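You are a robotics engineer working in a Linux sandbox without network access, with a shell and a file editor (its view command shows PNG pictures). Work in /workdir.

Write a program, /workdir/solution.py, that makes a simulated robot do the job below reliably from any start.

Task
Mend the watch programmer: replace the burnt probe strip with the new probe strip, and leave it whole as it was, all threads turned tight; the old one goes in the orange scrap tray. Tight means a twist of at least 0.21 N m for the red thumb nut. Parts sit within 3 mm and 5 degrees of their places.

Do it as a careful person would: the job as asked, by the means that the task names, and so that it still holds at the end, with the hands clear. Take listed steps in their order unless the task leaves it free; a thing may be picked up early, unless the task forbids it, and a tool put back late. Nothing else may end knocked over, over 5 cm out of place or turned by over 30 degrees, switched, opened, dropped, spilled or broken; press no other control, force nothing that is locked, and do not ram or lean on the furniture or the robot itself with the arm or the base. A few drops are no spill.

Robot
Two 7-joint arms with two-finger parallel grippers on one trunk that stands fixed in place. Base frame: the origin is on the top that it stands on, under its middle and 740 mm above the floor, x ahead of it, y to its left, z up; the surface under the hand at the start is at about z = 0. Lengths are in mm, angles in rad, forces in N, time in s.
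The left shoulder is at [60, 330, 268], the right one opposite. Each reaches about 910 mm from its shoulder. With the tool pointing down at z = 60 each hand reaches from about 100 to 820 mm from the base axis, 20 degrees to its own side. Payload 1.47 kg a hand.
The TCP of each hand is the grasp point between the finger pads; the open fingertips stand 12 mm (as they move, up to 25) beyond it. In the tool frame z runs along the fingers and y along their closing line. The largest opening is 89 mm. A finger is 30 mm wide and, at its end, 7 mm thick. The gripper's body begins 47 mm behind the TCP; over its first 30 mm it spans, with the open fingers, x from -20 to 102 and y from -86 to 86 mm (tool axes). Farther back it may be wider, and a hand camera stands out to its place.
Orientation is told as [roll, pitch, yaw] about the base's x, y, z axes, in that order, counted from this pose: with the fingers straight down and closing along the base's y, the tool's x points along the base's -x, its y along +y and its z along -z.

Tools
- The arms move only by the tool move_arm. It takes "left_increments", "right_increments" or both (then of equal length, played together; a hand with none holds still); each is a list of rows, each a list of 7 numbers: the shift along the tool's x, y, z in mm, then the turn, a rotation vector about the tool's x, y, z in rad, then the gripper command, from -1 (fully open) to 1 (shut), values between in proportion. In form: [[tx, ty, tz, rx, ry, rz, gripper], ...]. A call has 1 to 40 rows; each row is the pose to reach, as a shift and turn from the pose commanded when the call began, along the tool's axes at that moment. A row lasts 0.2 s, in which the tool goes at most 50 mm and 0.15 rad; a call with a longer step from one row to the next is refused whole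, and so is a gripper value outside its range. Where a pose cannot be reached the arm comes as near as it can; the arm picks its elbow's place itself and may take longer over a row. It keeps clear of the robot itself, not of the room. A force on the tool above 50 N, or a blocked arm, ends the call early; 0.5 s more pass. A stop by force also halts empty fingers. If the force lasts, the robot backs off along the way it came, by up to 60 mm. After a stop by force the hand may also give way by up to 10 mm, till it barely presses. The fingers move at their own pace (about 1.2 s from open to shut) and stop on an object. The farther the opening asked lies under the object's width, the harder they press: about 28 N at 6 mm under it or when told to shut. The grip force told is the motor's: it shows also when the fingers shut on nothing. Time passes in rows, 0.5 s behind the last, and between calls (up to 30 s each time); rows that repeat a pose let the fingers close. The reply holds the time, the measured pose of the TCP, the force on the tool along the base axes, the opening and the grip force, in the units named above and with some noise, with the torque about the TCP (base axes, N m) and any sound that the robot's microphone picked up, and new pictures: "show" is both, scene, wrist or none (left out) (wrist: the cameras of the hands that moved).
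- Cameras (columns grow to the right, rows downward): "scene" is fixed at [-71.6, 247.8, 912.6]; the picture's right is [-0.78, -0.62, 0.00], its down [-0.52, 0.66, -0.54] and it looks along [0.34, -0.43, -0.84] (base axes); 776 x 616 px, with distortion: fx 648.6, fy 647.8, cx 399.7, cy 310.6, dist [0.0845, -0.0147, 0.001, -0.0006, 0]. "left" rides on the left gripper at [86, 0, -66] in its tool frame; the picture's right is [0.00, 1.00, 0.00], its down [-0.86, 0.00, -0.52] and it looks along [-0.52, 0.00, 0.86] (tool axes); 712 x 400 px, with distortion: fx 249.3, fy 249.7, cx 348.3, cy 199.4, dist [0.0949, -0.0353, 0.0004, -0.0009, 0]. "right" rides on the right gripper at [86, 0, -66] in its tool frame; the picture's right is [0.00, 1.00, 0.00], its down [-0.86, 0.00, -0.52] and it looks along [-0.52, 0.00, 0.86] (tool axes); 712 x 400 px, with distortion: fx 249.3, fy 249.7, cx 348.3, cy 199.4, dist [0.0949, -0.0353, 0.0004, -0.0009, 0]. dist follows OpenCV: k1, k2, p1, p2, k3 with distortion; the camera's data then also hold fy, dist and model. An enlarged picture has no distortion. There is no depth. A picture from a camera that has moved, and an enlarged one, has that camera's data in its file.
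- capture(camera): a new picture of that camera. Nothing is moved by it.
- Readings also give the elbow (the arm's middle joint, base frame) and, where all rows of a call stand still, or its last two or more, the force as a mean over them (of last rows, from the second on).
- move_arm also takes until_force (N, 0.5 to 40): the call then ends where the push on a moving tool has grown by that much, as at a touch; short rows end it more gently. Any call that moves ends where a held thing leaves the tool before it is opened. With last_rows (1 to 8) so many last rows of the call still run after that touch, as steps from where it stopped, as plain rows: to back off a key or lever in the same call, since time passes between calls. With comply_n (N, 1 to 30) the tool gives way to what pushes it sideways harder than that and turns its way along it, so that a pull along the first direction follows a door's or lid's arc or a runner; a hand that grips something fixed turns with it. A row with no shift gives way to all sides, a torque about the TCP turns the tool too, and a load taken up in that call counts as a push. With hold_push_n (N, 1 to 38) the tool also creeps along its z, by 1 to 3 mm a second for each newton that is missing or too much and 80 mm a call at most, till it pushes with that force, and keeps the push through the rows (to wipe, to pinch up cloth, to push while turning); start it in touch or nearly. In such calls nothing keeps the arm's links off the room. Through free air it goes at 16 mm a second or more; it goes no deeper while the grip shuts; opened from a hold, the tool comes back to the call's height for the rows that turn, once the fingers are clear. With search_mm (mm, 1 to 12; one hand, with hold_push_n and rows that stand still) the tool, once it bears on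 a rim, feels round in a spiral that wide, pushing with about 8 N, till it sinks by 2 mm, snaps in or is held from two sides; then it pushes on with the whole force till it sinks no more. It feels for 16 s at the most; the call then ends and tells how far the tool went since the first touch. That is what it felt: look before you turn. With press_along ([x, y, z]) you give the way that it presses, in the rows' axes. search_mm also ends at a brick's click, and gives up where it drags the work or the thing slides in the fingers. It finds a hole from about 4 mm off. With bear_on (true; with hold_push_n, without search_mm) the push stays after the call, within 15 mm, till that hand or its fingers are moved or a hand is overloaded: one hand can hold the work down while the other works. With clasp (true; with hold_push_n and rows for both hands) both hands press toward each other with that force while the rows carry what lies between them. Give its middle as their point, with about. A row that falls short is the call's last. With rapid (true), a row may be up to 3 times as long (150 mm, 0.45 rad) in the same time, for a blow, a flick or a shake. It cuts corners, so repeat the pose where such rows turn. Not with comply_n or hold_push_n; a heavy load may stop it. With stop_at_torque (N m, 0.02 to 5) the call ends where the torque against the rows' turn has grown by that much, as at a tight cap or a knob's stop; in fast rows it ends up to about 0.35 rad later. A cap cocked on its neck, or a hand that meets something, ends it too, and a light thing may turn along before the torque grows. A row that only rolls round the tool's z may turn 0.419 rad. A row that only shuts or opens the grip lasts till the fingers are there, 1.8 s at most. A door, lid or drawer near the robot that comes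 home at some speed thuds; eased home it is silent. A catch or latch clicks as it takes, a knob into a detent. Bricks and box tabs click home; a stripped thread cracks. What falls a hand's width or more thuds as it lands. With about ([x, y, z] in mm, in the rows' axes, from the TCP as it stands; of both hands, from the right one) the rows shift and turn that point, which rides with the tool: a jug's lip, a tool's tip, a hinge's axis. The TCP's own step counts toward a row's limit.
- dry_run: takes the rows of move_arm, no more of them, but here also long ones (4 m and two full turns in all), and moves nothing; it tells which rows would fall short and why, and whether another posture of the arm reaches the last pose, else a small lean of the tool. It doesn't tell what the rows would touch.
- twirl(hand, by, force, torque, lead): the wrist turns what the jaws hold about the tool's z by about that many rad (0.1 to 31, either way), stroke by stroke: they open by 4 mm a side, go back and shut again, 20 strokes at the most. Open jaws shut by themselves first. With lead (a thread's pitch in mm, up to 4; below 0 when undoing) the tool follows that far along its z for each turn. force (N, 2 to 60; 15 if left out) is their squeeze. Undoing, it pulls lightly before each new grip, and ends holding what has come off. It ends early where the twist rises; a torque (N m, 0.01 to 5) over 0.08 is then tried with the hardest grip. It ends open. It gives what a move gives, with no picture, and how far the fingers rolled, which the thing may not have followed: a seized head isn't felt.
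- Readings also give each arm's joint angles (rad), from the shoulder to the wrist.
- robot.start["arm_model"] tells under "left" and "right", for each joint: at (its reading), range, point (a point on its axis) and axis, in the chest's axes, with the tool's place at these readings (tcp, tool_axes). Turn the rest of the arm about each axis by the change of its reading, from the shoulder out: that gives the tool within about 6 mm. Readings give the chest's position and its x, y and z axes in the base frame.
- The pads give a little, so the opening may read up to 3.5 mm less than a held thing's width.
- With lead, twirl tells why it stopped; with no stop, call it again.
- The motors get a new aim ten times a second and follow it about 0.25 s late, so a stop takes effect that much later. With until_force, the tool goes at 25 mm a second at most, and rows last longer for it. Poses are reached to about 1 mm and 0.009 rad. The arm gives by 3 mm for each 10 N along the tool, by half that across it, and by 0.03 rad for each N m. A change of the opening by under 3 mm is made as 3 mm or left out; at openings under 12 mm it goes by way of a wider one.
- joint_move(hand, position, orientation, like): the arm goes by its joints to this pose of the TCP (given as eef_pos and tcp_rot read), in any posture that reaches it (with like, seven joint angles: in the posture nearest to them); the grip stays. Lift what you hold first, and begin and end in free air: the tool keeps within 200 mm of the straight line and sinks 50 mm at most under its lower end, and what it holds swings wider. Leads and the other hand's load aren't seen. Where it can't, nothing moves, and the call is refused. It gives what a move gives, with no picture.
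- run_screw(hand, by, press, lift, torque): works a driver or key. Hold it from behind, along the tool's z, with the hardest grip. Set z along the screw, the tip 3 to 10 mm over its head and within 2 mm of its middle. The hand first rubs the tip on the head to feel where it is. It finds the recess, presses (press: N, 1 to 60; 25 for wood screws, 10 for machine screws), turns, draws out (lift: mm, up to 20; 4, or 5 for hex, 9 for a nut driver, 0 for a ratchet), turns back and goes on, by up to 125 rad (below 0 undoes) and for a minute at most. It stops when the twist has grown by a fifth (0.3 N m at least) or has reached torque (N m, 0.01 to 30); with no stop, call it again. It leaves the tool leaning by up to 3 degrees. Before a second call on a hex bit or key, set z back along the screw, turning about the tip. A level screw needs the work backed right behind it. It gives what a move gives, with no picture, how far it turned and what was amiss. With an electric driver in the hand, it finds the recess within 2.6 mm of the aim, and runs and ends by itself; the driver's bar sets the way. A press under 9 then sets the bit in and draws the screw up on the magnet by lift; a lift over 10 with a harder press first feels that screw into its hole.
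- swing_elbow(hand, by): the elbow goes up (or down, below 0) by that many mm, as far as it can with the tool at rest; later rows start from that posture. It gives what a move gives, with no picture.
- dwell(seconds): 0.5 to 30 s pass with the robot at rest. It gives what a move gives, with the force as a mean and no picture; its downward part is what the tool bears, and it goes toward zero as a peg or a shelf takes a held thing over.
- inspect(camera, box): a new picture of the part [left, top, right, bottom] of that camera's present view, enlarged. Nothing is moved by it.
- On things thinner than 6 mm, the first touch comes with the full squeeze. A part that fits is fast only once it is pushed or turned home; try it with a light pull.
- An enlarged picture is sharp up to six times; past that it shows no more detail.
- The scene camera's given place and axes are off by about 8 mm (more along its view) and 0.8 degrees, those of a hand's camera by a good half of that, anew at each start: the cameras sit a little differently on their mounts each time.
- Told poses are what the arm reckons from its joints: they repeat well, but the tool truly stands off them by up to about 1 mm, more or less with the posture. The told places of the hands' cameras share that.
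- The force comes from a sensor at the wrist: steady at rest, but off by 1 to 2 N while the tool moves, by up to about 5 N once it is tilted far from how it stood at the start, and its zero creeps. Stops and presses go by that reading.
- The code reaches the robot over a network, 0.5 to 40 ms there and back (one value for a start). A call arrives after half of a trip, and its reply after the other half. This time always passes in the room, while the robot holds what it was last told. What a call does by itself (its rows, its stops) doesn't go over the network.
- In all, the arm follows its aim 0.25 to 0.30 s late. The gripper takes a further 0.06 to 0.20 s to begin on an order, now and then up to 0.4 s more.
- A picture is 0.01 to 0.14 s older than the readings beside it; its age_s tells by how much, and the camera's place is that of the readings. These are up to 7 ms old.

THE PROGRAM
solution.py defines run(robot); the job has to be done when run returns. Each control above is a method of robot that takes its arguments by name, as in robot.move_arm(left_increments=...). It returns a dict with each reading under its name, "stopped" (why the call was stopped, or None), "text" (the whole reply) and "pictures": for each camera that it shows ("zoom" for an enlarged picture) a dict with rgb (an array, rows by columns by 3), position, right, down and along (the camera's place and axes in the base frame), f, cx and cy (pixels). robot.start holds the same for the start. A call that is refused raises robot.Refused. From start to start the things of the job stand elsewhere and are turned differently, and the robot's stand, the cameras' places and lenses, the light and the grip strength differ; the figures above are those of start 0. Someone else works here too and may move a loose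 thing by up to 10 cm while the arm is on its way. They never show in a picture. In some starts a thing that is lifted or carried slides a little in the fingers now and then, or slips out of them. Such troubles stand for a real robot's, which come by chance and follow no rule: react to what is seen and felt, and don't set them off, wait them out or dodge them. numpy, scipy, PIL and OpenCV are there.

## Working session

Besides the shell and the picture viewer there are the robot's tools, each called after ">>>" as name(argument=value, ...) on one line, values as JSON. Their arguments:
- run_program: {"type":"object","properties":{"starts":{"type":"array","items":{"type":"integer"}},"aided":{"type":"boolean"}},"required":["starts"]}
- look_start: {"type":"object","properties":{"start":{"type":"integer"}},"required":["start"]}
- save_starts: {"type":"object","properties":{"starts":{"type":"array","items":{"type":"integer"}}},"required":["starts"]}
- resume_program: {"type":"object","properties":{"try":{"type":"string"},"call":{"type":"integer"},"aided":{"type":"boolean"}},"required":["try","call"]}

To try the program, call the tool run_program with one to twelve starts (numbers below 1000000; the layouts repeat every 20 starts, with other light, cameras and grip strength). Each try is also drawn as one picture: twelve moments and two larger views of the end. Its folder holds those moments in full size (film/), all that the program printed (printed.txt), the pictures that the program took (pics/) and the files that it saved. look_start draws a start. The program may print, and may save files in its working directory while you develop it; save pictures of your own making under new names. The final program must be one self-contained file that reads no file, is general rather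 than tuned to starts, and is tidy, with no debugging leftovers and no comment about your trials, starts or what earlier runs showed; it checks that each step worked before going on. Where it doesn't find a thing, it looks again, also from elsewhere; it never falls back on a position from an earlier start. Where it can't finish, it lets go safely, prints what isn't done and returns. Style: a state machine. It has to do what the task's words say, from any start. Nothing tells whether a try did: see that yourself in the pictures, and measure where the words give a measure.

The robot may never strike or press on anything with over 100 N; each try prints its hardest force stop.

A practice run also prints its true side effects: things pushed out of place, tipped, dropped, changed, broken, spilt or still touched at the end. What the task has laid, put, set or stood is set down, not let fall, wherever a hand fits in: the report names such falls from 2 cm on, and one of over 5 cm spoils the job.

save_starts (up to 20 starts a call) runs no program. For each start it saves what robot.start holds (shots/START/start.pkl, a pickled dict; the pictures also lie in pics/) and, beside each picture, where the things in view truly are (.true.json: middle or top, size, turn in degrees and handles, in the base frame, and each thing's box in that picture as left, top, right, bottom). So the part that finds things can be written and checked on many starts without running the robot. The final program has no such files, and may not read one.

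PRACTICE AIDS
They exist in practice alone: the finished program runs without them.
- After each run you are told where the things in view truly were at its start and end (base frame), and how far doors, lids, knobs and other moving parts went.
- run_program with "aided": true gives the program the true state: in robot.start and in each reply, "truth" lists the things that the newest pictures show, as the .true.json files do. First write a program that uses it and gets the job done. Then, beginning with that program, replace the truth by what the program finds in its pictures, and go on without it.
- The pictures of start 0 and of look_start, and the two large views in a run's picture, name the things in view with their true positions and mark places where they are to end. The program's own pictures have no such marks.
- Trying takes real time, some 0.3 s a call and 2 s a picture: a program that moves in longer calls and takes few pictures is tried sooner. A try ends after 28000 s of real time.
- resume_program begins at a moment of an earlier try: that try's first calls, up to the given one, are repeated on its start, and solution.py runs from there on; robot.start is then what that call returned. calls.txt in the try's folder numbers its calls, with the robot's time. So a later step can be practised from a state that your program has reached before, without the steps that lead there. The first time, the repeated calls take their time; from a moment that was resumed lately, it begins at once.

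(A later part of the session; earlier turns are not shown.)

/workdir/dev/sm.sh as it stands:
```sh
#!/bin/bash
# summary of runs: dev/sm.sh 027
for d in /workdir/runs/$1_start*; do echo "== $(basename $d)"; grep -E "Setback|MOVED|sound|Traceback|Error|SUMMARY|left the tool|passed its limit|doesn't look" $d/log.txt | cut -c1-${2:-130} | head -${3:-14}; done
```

>>> run_program(starts=[132,133,134,135,136,137,138,139,140,141,142,143])

```text
start 132: the program ran to its end; ended at 1092 s after 642 calls; force stops 0; side effects: none; picture: runs/059_start132/film.png
truly, at the start (base frame, mm): new probe strip middle [344.0, 96.0, 10.0], turned 152.0 degrees; nest plate middle [330.0, -155.0, 53.0], turned -90.0 degrees; clamp bar middle [330.0, -155.0, 75.0], turned -90.0 degrees; blue watch module middle [330.0, -80.0, 60.0], turned -90.0 degrees; blue watch module middle [330.0, -130.0, 60.0], turned -90.0 degrees; blue watch module middle [330.0, -180.0, 60.0], turned -90.0 degrees; blue watch module middle [330.0, -230.0, 60.0], turned -90.0 degrees; red thumb nut middle [330.0, -40.0, 93.0], turned -90.0 degrees; red thumb nut middle [330.0, -270.0, 93.0], turned -90.0 degrees; orange scrap tray top [380.0, -475.0, 4.0], turned -90.0 degrees; leaflet middle [587.0, -157.0, 133.0], turned -90.0 degrees; orange scrap tray middle [380.0, -475.0, 17.0], turned -90.0 degrees
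truly, at the end (base frame, mm): nest plate middle [330.0, -155.0, 53.0], turned -90.0 degrees; clamp bar middle [331.0, -155.0, 75.0], turned -90.0 degrees; blue watch module middle [330.0, -80.0, 60.0], turned -90.0 degrees; blue watch module middle [330.0, -130.0, 60.0], turned -90.0 degrees; blue watch module middle [330.0, -180.0, 60.0], turned -90.0 degrees; blue watch module middle [330.0, -231.0, 60.0], turned -90.0 degrees; red thumb nut middle [330.0, -40.0, 93.0], turned -172.0 degrees; red thumb nut middle [330.0, -270.0, 93.0], turned 175.0 degrees; burnt probe strip middle [380.0, -475.0, 14.0], turned -90.0 degrees; orange scrap tray top [380.0, -475.0, 4.0], turned -90.0 degrees
Setback in CARRY: the right arm falls short
SUMMARY calls 642 clock 1092 MB 249 left []

start 133: the program ran to its end; ended at 869 s after 507 calls; force stops 0; side effects: none; picture: runs/059_start133/film.png
truly, at the start (base frame, mm): new probe strip middle [222.0, 23.0, 10.0], turned 123.0 degrees; nest plate middle [230.0, -205.0, 53.0], turned -90.0 degrees; clamp bar middle [230.0, -205.0, 75.0], turned -90.0 degrees; blue watch module middle [230.0, -130.0, 60.0], turned -90.0 degrees; blue watch module middle [230.0, -180.0, 60.0], turned -90.0 degrees; blue watch module middle [230.0, -230.0, 60.0], turned -90.0 degrees; blue watch module middle [230.0, -280.0, 60.0], turned -90.0 degrees; red thumb nut middle [230.0, -90.0, 93.0], turned -90.0 degrees; red thumb nut middle [230.0, -320.0, 93.0], turned -90.0 degrees; orange scrap tray top [280.0, -525.0, 4.0], turned -90.0 degrees; leaflet middle [497.0, -229.0, 133.0], turned -94.0 degrees; orange scrap tray middle [280.0, -525.0, 17.0], turned -90.0 degrees
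truly, at the end (base frame, mm): new probe strip middle [231.0, -204.0, 45.0], turned 90.0 degrees; nest plate middle [230.0, -204.0, 53.0], turned -90.0 degrees; clamp bar middle [231.0, -205.0, 75.0], turned -90.0 degrees; blue watch module middle [229.0, -128.0, 60.0], turned -90.0 degrees; blue watch module middle [229.0, -178.0, 60.0], turned -90.0 degrees; blue watch module middle [229.0, -229.0, 60.0], turned -90.0 degrees; blue watch module middle [229.0, -279.0, 60.0], turned -90.0 degrees; red thumb nut middle [230.0, -90.0, 93.0], turned -96.0 degrees; red thumb nut middle [230.0, -320.0, 93.0], turned -160.0 degrees; burnt probe strip middle [279.0, -524.0, 14.0], turned -90.0 degrees; orange scrap tray top [280.0, -525.0, 4.0], turned -90.0 degrees
SUMMARY calls 507 clock 869 MB 182 left []

start 134: the program ran to its end; ended at 889 s after 480 calls; force stops 0; side effects: none; picture: runs/059_start134/film.png
truly, at the start (base frame, mm): new probe strip middle [114.0, 71.0, 10.0], turned 106.0 degrees; nest plate middle [230.0, -205.0, 53.0], turned -90.0 degrees; clamp bar middle [230.0, -205.0, 75.0], turned -90.0 degrees; blue watch module middle [230.0, -130.0, 60.0], turned -90.0 degrees; blue watch module middle [230.0, -180.0, 60.0], turned -90.0 degrees; blue watch module middle [230.0, -230.0, 60.0], turned -90.0 degrees; blue watch module middle [230.0, -280.0, 60.0], turned -90.0 degrees; red thumb nut middle [230.0, -90.0, 93.0], turned -90.0 degrees; red thumb nut middle [230.0, -320.0, 93.0], turned -90.0 degrees; orange scrap tray top [280.0, -525.0, 4.0], turned -90.0 degrees; leaflet middle [464.0, -145.0, 133.0], turned -85.0 degrees; orange scrap tray middle [280.0, -525.0, 17.0], turned -90.0 degrees
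truly, at the end (base frame, mm): new probe strip middle [230.0, -204.0, 45.0], turned 90.0 degrees; nest plate middle [230.0, -206.0, 53.0], turned -90.0 degrees; clamp bar middle [231.0, -206.0, 75.0], turned -90.0 degrees; blue watch module middle [230.0, -131.0, 60.0], turned -90.0 degrees; blue watch module middle [230.0, -181.0, 60.0], turned -90.0 degrees; blue watch module middle [229.0, -231.0, 60.0], turned -90.0 degrees; blue watch module middle [229.0, -281.0, 60.0], turned -90.0 degrees; red thumb nut middle [230.0, -90.0, 93.0], turned 162.0 degrees; red thumb nut middle [230.0, -320.0, 93.0], turned -95.0 degrees; burnt probe strip middle [279.0, -524.0, 14.0], turned -90.0 degrees; orange scrap tray top [280.0, -525.0, 4.0], turned -90.0 degrees
SUMMARY calls 480 clock 889 MB 182 left []

start 135: the program ran to its end; ended at 930 s after 579 calls; force stops 0; side effects: none; picture: runs/059_start135/film.png
truly, at the start (base frame, mm): new probe strip middle [213.0, 197.0, 10.0], turned -109.0 degrees; nest plate middle [280.0, -105.0, 53.0], turned -90.0 degrees; clamp bar middle [280.0, -105.0, 75.0], turned -90.0 degrees; blue watch module middle [280.0, -30.0, 60.0], turned -90.0 degrees; blue watch module middle [280.0, -80.0, 60.0], turned -90.0 degrees; blue watch module middle [280.0, -130.0, 60.0], turned -90.0 degrees; blue watch module middle [280.0, -180.0, 60.0], turned -90.0 degrees; red thumb nut middle [280.0, 10.0, 93.0], turned -90.0 degrees; red thumb nut middle [280.0, -220.0, 93.0], turned -90.0 degrees; orange scrap tray top [330.0, -425.0, 4.0], turned -90.0 degrees; leaflet middle [483.0, -51.0, 133.0], turned -81.0 degrees; orange scrap tray middle [330.0, -425.0, 17.0], turned -90.0 degrees
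truly, at the end (base frame, mm): new probe strip middle [281.0, -106.0, 45.0], turned -90.0 degrees; nest plate middle [280.0, -105.0, 53.0], turned -90.0 degrees; clamp bar middle [280.0, -105.0, 75.0], turned -90.0 degrees; blue watch module middle [281.0, -29.0, 60.0], turned -90.0 degrees; blue watch module middle [280.0, -80.0, 60.0], turned -90.0 degrees; blue watch module middle [280.0, -130.0, 60.0], turned -90.0 degrees; blue watch module middle [280.0, -180.0, 60.0], turned -90.0 degrees; red thumb nut middle [280.0, 10.0, 93.0], turned -150.0 degrees; red thumb nut middle [280.0, -220.0, 93.0], turned 173.0 degrees; burnt probe strip middle [330.0, -423.0, 14.0], turned -90.0 degrees; orange scrap tray top [330.0, -425.0, 4.0], turned -90.0 degrees
SUMMARY calls 579 clock 930 MB 183 left []

start 136: the program ran to its end; ended at 938 s after 528 calls; force stops 0; side effects: none; picture: runs/059_start136/film.png
truly, at the start (base frame, mm): new probe strip middle [323.0, 112.0, 10.0], turned 110.0 degrees; nest plate middle [280.0, -155.0, 53.0], turned -90.0 degrees; clamp bar middle [280.0, -155.0, 75.0], turned -90.0 degrees; blue watch module middle [280.0, -80.0, 60.0], turned -90.0 degrees; blue watch module middle [280.0, -130.0, 60.0], turned -90.0 degrees; blue watch module middle [280.0, -180.0, 60.0], turned -90.0 degrees; blue watch module middle [280.0, -230.0, 60.0], turned -90.0 degrees; red thumb nut middle [280.0, -40.0, 93.0], turned -90.0 degrees; red thumb nut middle [280.0, -270.0, 93.0], turned -90.0 degrees; orange scrap tray top [330.0, -475.0, 4.0], turned -90.0 degrees; leaflet middle [533.0, -96.0, 133.0], turned -86.0 degrees; orange scrap tray middle [330.0, -475.0, 17.0], turned -90.0 degrees
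truly, at the end (base frame, mm): nest plate middle [280.0, -155.0, 53.0], turned -90.0 degrees; clamp bar middle [281.0, -154.0, 75.0], turned -90.0 degrees; blue watch module middle [280.0, -80.0, 60.0], turned -90.0 degrees; blue watch module middle [280.0, -130.0, 60.0], turned -90.0 degrees; blue watch module middle [280.0, -180.0, 60.0], turned -90.0 degrees; blue watch module middle [280.0, -230.0, 60.0], turned -90.0 degrees; red thumb nut middle [280.0, -40.0, 93.0], turned -174.0 degrees; red thumb nut middle [280.0, -270.0, 93.0], turned -108.0 degrees; burnt probe strip middle [328.0, -471.0, 14.0], turned -90.0 degrees; orange scrap tray top [330.0, -475.0, 4.0], turned -90.0 degrees
Setback in GRASP: the clamp bar is no longer under the hand
SUMMARY calls 528 clock 938 MB 248 left []

start 137: the program ran to its end; ended at 1003 s after 590 calls; force stops 0; side effects: none; picture: runs/059_start137/film.png
truly, at the start (base frame, mm): new probe strip middle [189.0, 244.0, 10.0], turned -101.0 degrees; nest plate middle [330.0, 45.0, 53.0], turned -90.0 degrees; clamp bar middle [330.0, 45.0, 75.0], turned -90.0 degrees; blue watch module middle [330.0, 120.0, 60.0], turned -90.0 degrees; blue watch module middle [330.0, 70.0, 60.0], turned -90.0 degrees; blue watch module middle [330.0, 20.0, 60.0], turned -90.0 degrees; blue watch module middle [330.0, -30.0, 60.0], turned -90.0 degrees; red thumb nut middle [330.0, 160.0, 93.0], turned -90.0 degrees; red thumb nut middle [330.0, -70.0, 93.0], turned -90.0 degrees; orange scrap tray top [380.0, -275.0, 4.0], turned -90.0 degrees; leaflet middle [583.0, 65.0, 133.0], turned -99.0 degrees; orange scrap tray middle [380.0, -275.0, 17.0], turned -90.0 degrees
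truly, at the end (base frame, mm): nest plate middle [330.0, 46.0, 53.0], turned -90.0 degrees; clamp bar middle [331.0, 46.0, 75.0], turned -90.0 degrees; blue watch module middle [330.0, 120.0, 60.0], turned -90.0 degrees; blue watch module middle [331.0, 71.0, 60.0], turned -90.0 degrees; blue watch module middle [331.0, 21.0, 60.0], turned -90.0 degrees; blue watch module middle [331.0, -29.0, 60.0], turned -90.0 degrees; red thumb nut middle [330.0, 160.0, 93.0], turned -147.0 degrees; red thumb nut middle [330.0, -70.0, 93.0], turned 156.0 degrees; burnt probe strip middle [377.0, -275.0, 14.0], turned -91.0 degrees; orange scrap tray top [380.0, -275.0, 4.0], turned -90.0 degrees
Setback in LIFT: it slipped out of the left hand
SUMMARY calls 590 clock 1003 MB 252 left []

start 138: the program ran to its end; ended at 1095 s after 646 calls; force stops 0; side effects: none; picture: runs/059_start138/film.png
truly, at the start (base frame, mm): new probe strip middle [219.0, 303.0, 10.0], turned -135.0 degrees; nest plate middle [330.0, 45.0, 53.0], turned -90.0 degrees; clamp bar middle [330.0, 45.0, 75.0], turned -90.0 degrees; blue watch module middle [330.0, 120.0, 60.0], turned -90.0 degrees; blue watch module middle [330.0, 70.0, 60.0], turned -90.0 degrees; blue watch module middle [330.0, 20.0, 60.0], turned -90.0 degrees; blue watch module middle [330.0, -30.0, 60.0], turned -90.0 degrees; red thumb nut middle [330.0, 160.0, 93.0], turned -90.0 degrees; red thumb nut middle [330.0, -70.0, 93.0], turned -90.0 degrees; orange scrap tray top [380.0, -275.0, 4.0], turned -90.0 degrees; leaflet middle [493.0, 93.0, 133.0], turned -92.0 degrees; orange scrap tray middle [380.0, -275.0, 17.0], turned -90.0 degrees
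truly, at the end (base frame, mm): nest plate middle [330.0, 46.0, 53.0], turned -90.0 degrees; clamp bar middle [331.0, 45.0, 75.0], turned -90.0 degrees; blue watch module middle [330.0, 121.0, 60.0], turned -90.0 degrees; blue watch module middle [330.0, 71.0, 60.0], turned -90.0 degrees; blue watch module middle [330.0, 21.0, 60.0], turned -90.0 degrees; blue watch module middle [329.0, -29.0, 60.0], turned -90.0 degrees; red thumb nut middle [330.0, 160.0, 93.0], turned -163.0 degrees; red thumb nut middle [330.0, -70.0, 93.0], turned 160.0 degrees; burnt probe strip middle [376.0, -274.0, 14.0], turned -90.0 degrees; orange scrap tray top [380.0, -275.0, 4.0], turned -90.0 degrees
Setback in CARRY: it slipped out of the left hand
SUMMARY calls 646 clock 1095 MB 257 left []

start 139: the program ran to its end; ended at 982 s after 578 calls; force stops 0; side effects: none; picture: runs/059_start139/film.png
truly, at the start (base frame, mm): new probe strip middle [218.0, 273.0, 10.0], turned -58.0 degrees; nest plate middle [343.0, -18.0, 53.0], turned -45.0 degrees; clamp bar middle [343.0, -18.0, 75.0], turned -45.0 degrees; blue watch module middle [290.0, 35.0, 60.0], turned -45.0 degrees; blue watch module middle [325.0, 0.0, 60.0], turned -45.0 degrees; blue watch module middle [361.0, -35.0, 60.0], turned -45.0 degrees; blue watch module middle [396.0, -71.0, 60.0], turned -45.0 degrees; red thumb nut middle [262.0, 64.0, 93.0], turned -45.0 degrees; red thumb nut middle [424.0, -99.0, 93.0], turned -45.0 degrees; orange scrap tray top [605.0, -209.0, 4.0], turned -45.0 degrees; leaflet middle [542.0, 101.0, 133.0], turned -44.0 degrees; orange scrap tray middle [605.0, -209.0, 17.0], turned -45.0 degrees
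truly, at the end (base frame, mm): nest plate middle [344.0, -18.0, 53.0], turned -45.0 degrees; clamp bar middle [343.0, -18.0, 75.0], turned -45.0 degrees; blue watch module middle [291.0, 36.0, 60.0], turned -45.0 degrees; blue watch module middle [326.0, 0.0, 60.0], turned -45.0 degrees; blue watch module middle [361.0, -36.0, 60.0], turned -45.0 degrees; blue watch module middle [397.0, -71.0, 60.0], turned -45.0 degrees; red thumb nut middle [262.0, 64.0, 93.0], turned -118.0 degrees; red thumb nut middle [424.0, -99.0, 93.0], turned -72.0 degrees; burnt probe strip middle [601.0, -209.0, 14.0], turned -44.0 degrees; orange scrap tray top [605.0, -209.0, 4.0], turned -45.0 degrees
Setback in GRASP: the left arm falls short
SUMMARY calls 578 clock 982 MB 255 left []

start 140: the program ran to its end; ended at 956 s after 591 calls; force stops 0; side effects: none; picture: runs/059_start140/film.png
truly, at the start (base frame, mm): new probe strip middle [305.0, 151.0, 10.0], turned -171.0 degrees; nest plate middle [230.0, -105.0, 53.0], turned -90.0 degrees; clamp bar middle [230.0, -105.0, 75.0], turned -90.0 degrees; blue watch module middle [230.0, -30.0, 60.0], turned -90.0 degrees; blue watch module middle [230.0, -80.0, 60.0], turned -90.0 degrees; blue watch module middle [230.0, -130.0, 60.0], turned -90.0 degrees; blue watch module middle [230.0, -180.0, 60.0], turned -90.0 degrees; red thumb nut middle [230.0, 10.0, 93.0], turned -90.0 degrees; red thumb nut middle [230.0, -220.0, 93.0], turned -90.0 degrees; orange scrap tray top [280.0, -425.0, 4.0], turned -90.0 degrees; leaflet middle [497.0, -151.0, 133.0], turned -93.0 degrees; orange scrap tray middle [280.0, -425.0, 17.0], turned -90.0 degrees
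truly, at the end (base frame, mm): nest plate middle [230.0, -105.0, 53.0], turned -90.0 degrees; clamp bar middle [231.0, -105.0, 75.0], turned -90.0 degrees; blue watch module middle [230.0, -30.0, 60.0], turned -90.0 degrees; blue watch module middle [230.0, -80.0, 60.0], turned -90.0 degrees; blue watch module middle [230.0, -130.0, 60.0], turned -90.0 degrees; blue watch module middle [230.0, -180.0, 60.0], turned -90.0 degrees; red thumb nut middle [230.0, 10.0, 93.0], turned -140.0 degrees; red thumb nut middle [230.0, -220.0, 93.0], turned -179.0 degrees; burnt probe strip middle [280.0, -424.0, 14.0], turned -90.0 degrees; orange scrap tray top [280.0, -425.0, 4.0], turned -90.0 degrees
SUMMARY calls 591 clock 956 MB 182 left []

start 141: the program ran to its end; ended at 922 s after 564 calls; force stops 0; side effects: none; picture: runs/059_start141/film.png
truly, at the start (base frame, mm): new probe strip middle [269.0, 228.0, 10.0], turned -36.0 degrees; nest plate middle [280.0, -55.0, 53.0], turned -90.0 degrees; clamp bar middle [280.0, -55.0, 75.0], turned -90.0 degrees; blue watch module middle [280.0, 20.0, 60.0], turned -90.0 degrees; blue watch module middle [280.0, -30.0, 60.0], turned -90.0 degrees; blue watch module middle [280.0, -80.0, 60.0], turned -90.0 degrees; blue watch module middle [280.0, -130.0, 60.0], turned -90.0 degrees; red thumb nut middle [280.0, 60.0, 93.0], turned -90.0 degrees; red thumb nut middle [280.0, -170.0, 93.0], turned -90.0 degrees; orange scrap tray top [330.0, -375.0, 4.0], turned -90.0 degrees; leaflet middle [545.0, 24.0, 133.0], turned -88.0 degrees; orange scrap tray middle [330.0, -375.0, 17.0], turned -90.0 degrees
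truly, at the end (base frame, mm): new probe strip middle [279.0, -55.0, 45.0], turned -90.0 degrees; nest plate middle [280.0, -55.0, 53.0], turned -90.0 degrees; clamp bar middle [281.0, -55.0, 75.0], turned -90.0 degrees; blue watch module middle [280.0, 20.0, 60.0], turned -90.0 degrees; blue watch module middle [280.0, -30.0, 60.0], turned -90.0 degrees; blue watch module middle [280.0, -80.0, 60.0], turned -90.0 degrees; blue watch module middle [280.0, -130.0, 60.0], turned -90.0 degrees; red thumb nut middle [280.0, 60.0, 93.0], turned -167.0 degrees; red thumb nut middle [280.0, -170.0, 93.0], turned -175.0 degrees; burnt probe strip middle [334.0, -376.0, 14.0], turned -90.0 degrees; orange scrap tray top [330.0, -375.0, 4.0], turned -90.0 degrees
SUMMARY calls 564 clock 922 MB 183 left []

start 142: the program ran to its end; ended at 958 s after 530 calls; force stops 0; side effects: none; picture: runs/059_start142/film.png
truly, at the start (base frame, mm): new probe strip middle [201.0, 242.0, 10.0], turned 169.0 degrees; nest plate middle [380.0, 95.0, 53.0], turned -90.0 degrees; clamp bar middle [380.0, 95.0, 75.0], turned -90.0 degrees; blue watch module middle [380.0, 170.0, 60.0], turned -90.0 degrees; blue watch module middle [380.0, 120.0, 60.0], turned -90.0 degrees; blue watch module middle [380.0, 70.0, 60.0], turned -90.0 degrees; blue watch module middle [380.0, 20.0, 60.0], turned -90.0 degrees; red thumb nut middle [380.0, 210.0, 93.0], turned -90.0 degrees; red thumb nut middle [380.0, -20.0, 93.0], turned -90.0 degrees; orange scrap tray top [430.0, -225.0, 4.0], turned -90.0 degrees; leaflet middle [609.0, 223.0, 133.0], turned -90.0 degrees; orange scrap tray middle [430.0, -225.0, 17.0], turned -90.0 degrees
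truly, at the end (base frame, mm): nest plate middle [381.0, 95.0, 53.0], turned -90.0 degrees; clamp bar middle [381.0, 96.0, 75.0], turned -90.0 degrees; blue watch module middle [380.0, 170.0, 60.0], turned -90.0 degrees; blue watch module middle [380.0, 120.0, 60.0], turned -90.0 degrees; blue watch module middle [380.0, 70.0, 60.0], turned -90.0 degrees; blue watch module middle [380.0, 20.0, 60.0], turned -90.0 degrees; red thumb nut middle [380.0, 210.0, 93.0], turned -147.0 degrees; red thumb nut middle [380.0, -20.0, 93.0], turned -87.0 degrees; burnt probe strip middle [429.0, -224.0, 14.0], turned -90.0 degrees; orange scrap tray top [430.0, -225.0, 4.0], turned -90.0 degrees
Setback in CARRY: it slipped out of the left hand
SUMMARY calls 530 clock 958 MB 191 left []

start 143: the program ran to its end; ended at 872 s after 527 calls; force stops 0; side effects: none; picture: runs/059_start143/film.png
truly, at the start (base frame, mm): new probe strip middle [171.0, 140.0, 10.0], turned 3.0 degrees; nest plate middle [230.0, -205.0, 53.0], turned -90.0 degrees; clamp bar middle [230.0, -205.0, 75.0], turned -90.0 degrees; blue watch module middle [230.0, -130.0, 60.0], turned -90.0 degrees; blue watch module middle [230.0, -180.0, 60.0], turned -90.0 degrees; blue watch module middle [230.0, -230.0, 60.0], turned -90.0 degrees; blue watch module middle [230.0, -280.0, 60.0], turned -90.0 degrees; red thumb nut middle [230.0, -90.0, 93.0], turned -90.0 degrees; red thumb nut middle [230.0, -320.0, 93.0], turned -90.0 degrees; orange scrap tray top [280.0, -525.0, 4.0], turned -90.0 degrees; leaflet middle [475.0, -125.0, 133.0], turned -94.0 degrees; orange scrap tray middle [280.0, -525.0, 17.0], turned -90.0 degrees
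truly, at the end (base frame, mm): new probe strip middle [231.0, -204.0, 45.0], turned 90.0 degrees; nest plate middle [230.0, -205.0, 53.0], turned -90.0 degrees; clamp bar middle [231.0, -205.0, 75.0], turned -90.0 degrees; blue watch module middle [231.0, -130.0, 60.0], turned -90.0 degrees; blue watch module middle [230.0, -180.0, 60.0], turned -90.0 degrees; blue watch module middle [230.0, -230.0, 60.0], turned -90.0 degrees; blue watch module middle [230.0, -281.0, 60.0], turned -90.0 degrees; red thumb nut middle [230.0, -90.0, 93.0], turned -152.0 degrees; red thumb nut middle [230.0, -320.0, 93.0], turned -160.0 degrees; burnt probe strip middle [279.0, -524.0, 14.0], turned -90.0 degrees; orange scrap tray top [280.0, -525.0, 4.0], turned -90.0 degrees
SUMMARY calls 527 clock 872 MB 182 left []
```

```bash
cd /workdir; dev/sm.sh 059 120 8 | grep -v "SUMMARY calls"; grep -h ELBOW runs/059_*/log.txt; grep -h "stands\|whole" runs/059_*/log.txt | awk '/stands/{print $(NF-2)} /whole 0/{print "w" substr($2,1,4)}' | tr '\n' ' '
```

```text
== 059_start132
Setback in GRASP: the new probe strip is no longer under the hand
Setback in ENTER: the new probe strip doesn't go in
Setback in CARRY: the right arm falls short
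== 059_start133
== 059_start134
== 059_start135
== 059_start136
Setback in GRASP: the clamp bar is no longer under the hand
== 059_start137
   !! 184 stopped in row 7 (left hand): the held thing left the tool; the commanded pose is now the measured one
Setback in LIFT: it slipped out of the left hand
== 059_start138
Setback in SIGHT: stopped in row 2 (right hand): the arm was blocked; the commanded pose is now the measured one
   !! 307 stopped in row 5 (left hand): the held thing left the tool; the commanded pose is now the measured one
Setback in CARRY: it slipped out of the left hand
== 059_start139
Setback in GRASP: the left arm falls short
== 059_start140
== 059_start141
== 059_start142
Setback in CARRY: the left thumb nut isn't seen in the fingers as it was
   !! 156 stopped in row 31 (left hand): the held thing left the tool; the commanded pose is now the measured one
Setback in CARRY: it slipped out of the left hand
== 059_start143
ELBOW [('left', 663, 578, 382), ('right', 451, 177, 304)] 0
ELBOW [('left', 568, 512, 24), ('right', 497, 222, 427)] 0
ELBOW [('left', 568, 513, 26), ('right', 498, 208, 449)] 0
ELBOW [('left', 615, 534, 1), ('right', 398, 157, 143)] 14
ELBOW [('left', 617, 497, 332), ('right', 442, 247, 130)] 0
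ELBOW [('left', 665, 424, 287), ('right', 246, 178, 421)] 1
ELBOW [('left', 670, 591, 602), ('right', 244, 91, 180)] 2
ELBOW [('left', 353, 208, 108), ('right', 598, 424, 218)] 9
ELBOW [('left', 569, 456, 325), ('right', 396, 147, 145)] 19
ELBOW [('left', 615, 550, 255), ('right', 351, 187, 266)] 11
ELBOW [('left', 717, 558, 447), ('right', 197, 176, 246)] 4
ELBOW [('left', 569, 513, 24), ('right', 496, 209, 162)] 0
0.41 0.45 w0.65 0.35 0.40 w0.69 0.35 0.36 w0.61 0.35 0.45 w0.66 0.35 0.41 w0.67 0.36 0.38 w0.68 0.36 0.52 w0.75 0.44 0.41 w0.74 0.35 0.41 w0.70 0.36 0.41 w0.69 0.36 0.37 w0.66 0.35 0.38 w0.74 
```

```bash
cd /workdir && ls && wc -l src/* && python3 dev/lint.py; cat build.sh; ls runs | tail -15
```

```text
__pycache__
build.sh
dev
m0.png
m1.png
pics
runs
shots
solution.py
src
start0
tab.py
    31 src/00_header.py
   107 src/10_frames.py
   247 src/20_edges.py
   106 src/30_shapes.py
   186 src/40_colours.py
   176 src/45_parts.py
   148 src/47_seek.py
   185 src/50_arm.py
    98 src/55_wrench.py
   251 src/60_planning.py
   859 src/70_job.py
  2394 total
#!/bin/bash
# without arguments: the clean program; with arguments: development build with these files appended
cd /workdir
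if [ $# -eq 0 ]; then cat src/*.py | grep -v 'print("   \|^DEBUG = ' > solution.py; else cat src/*.py "$@" > solution.py; fi
python3 -m py_compile solution.py
057_start125
058_start129
059_start132
059_start133
059_start134
059_start135
059_start136
059_start137
059_start138
059_start139
059_start140
059_start141
059_start142
059_start143
cut
```

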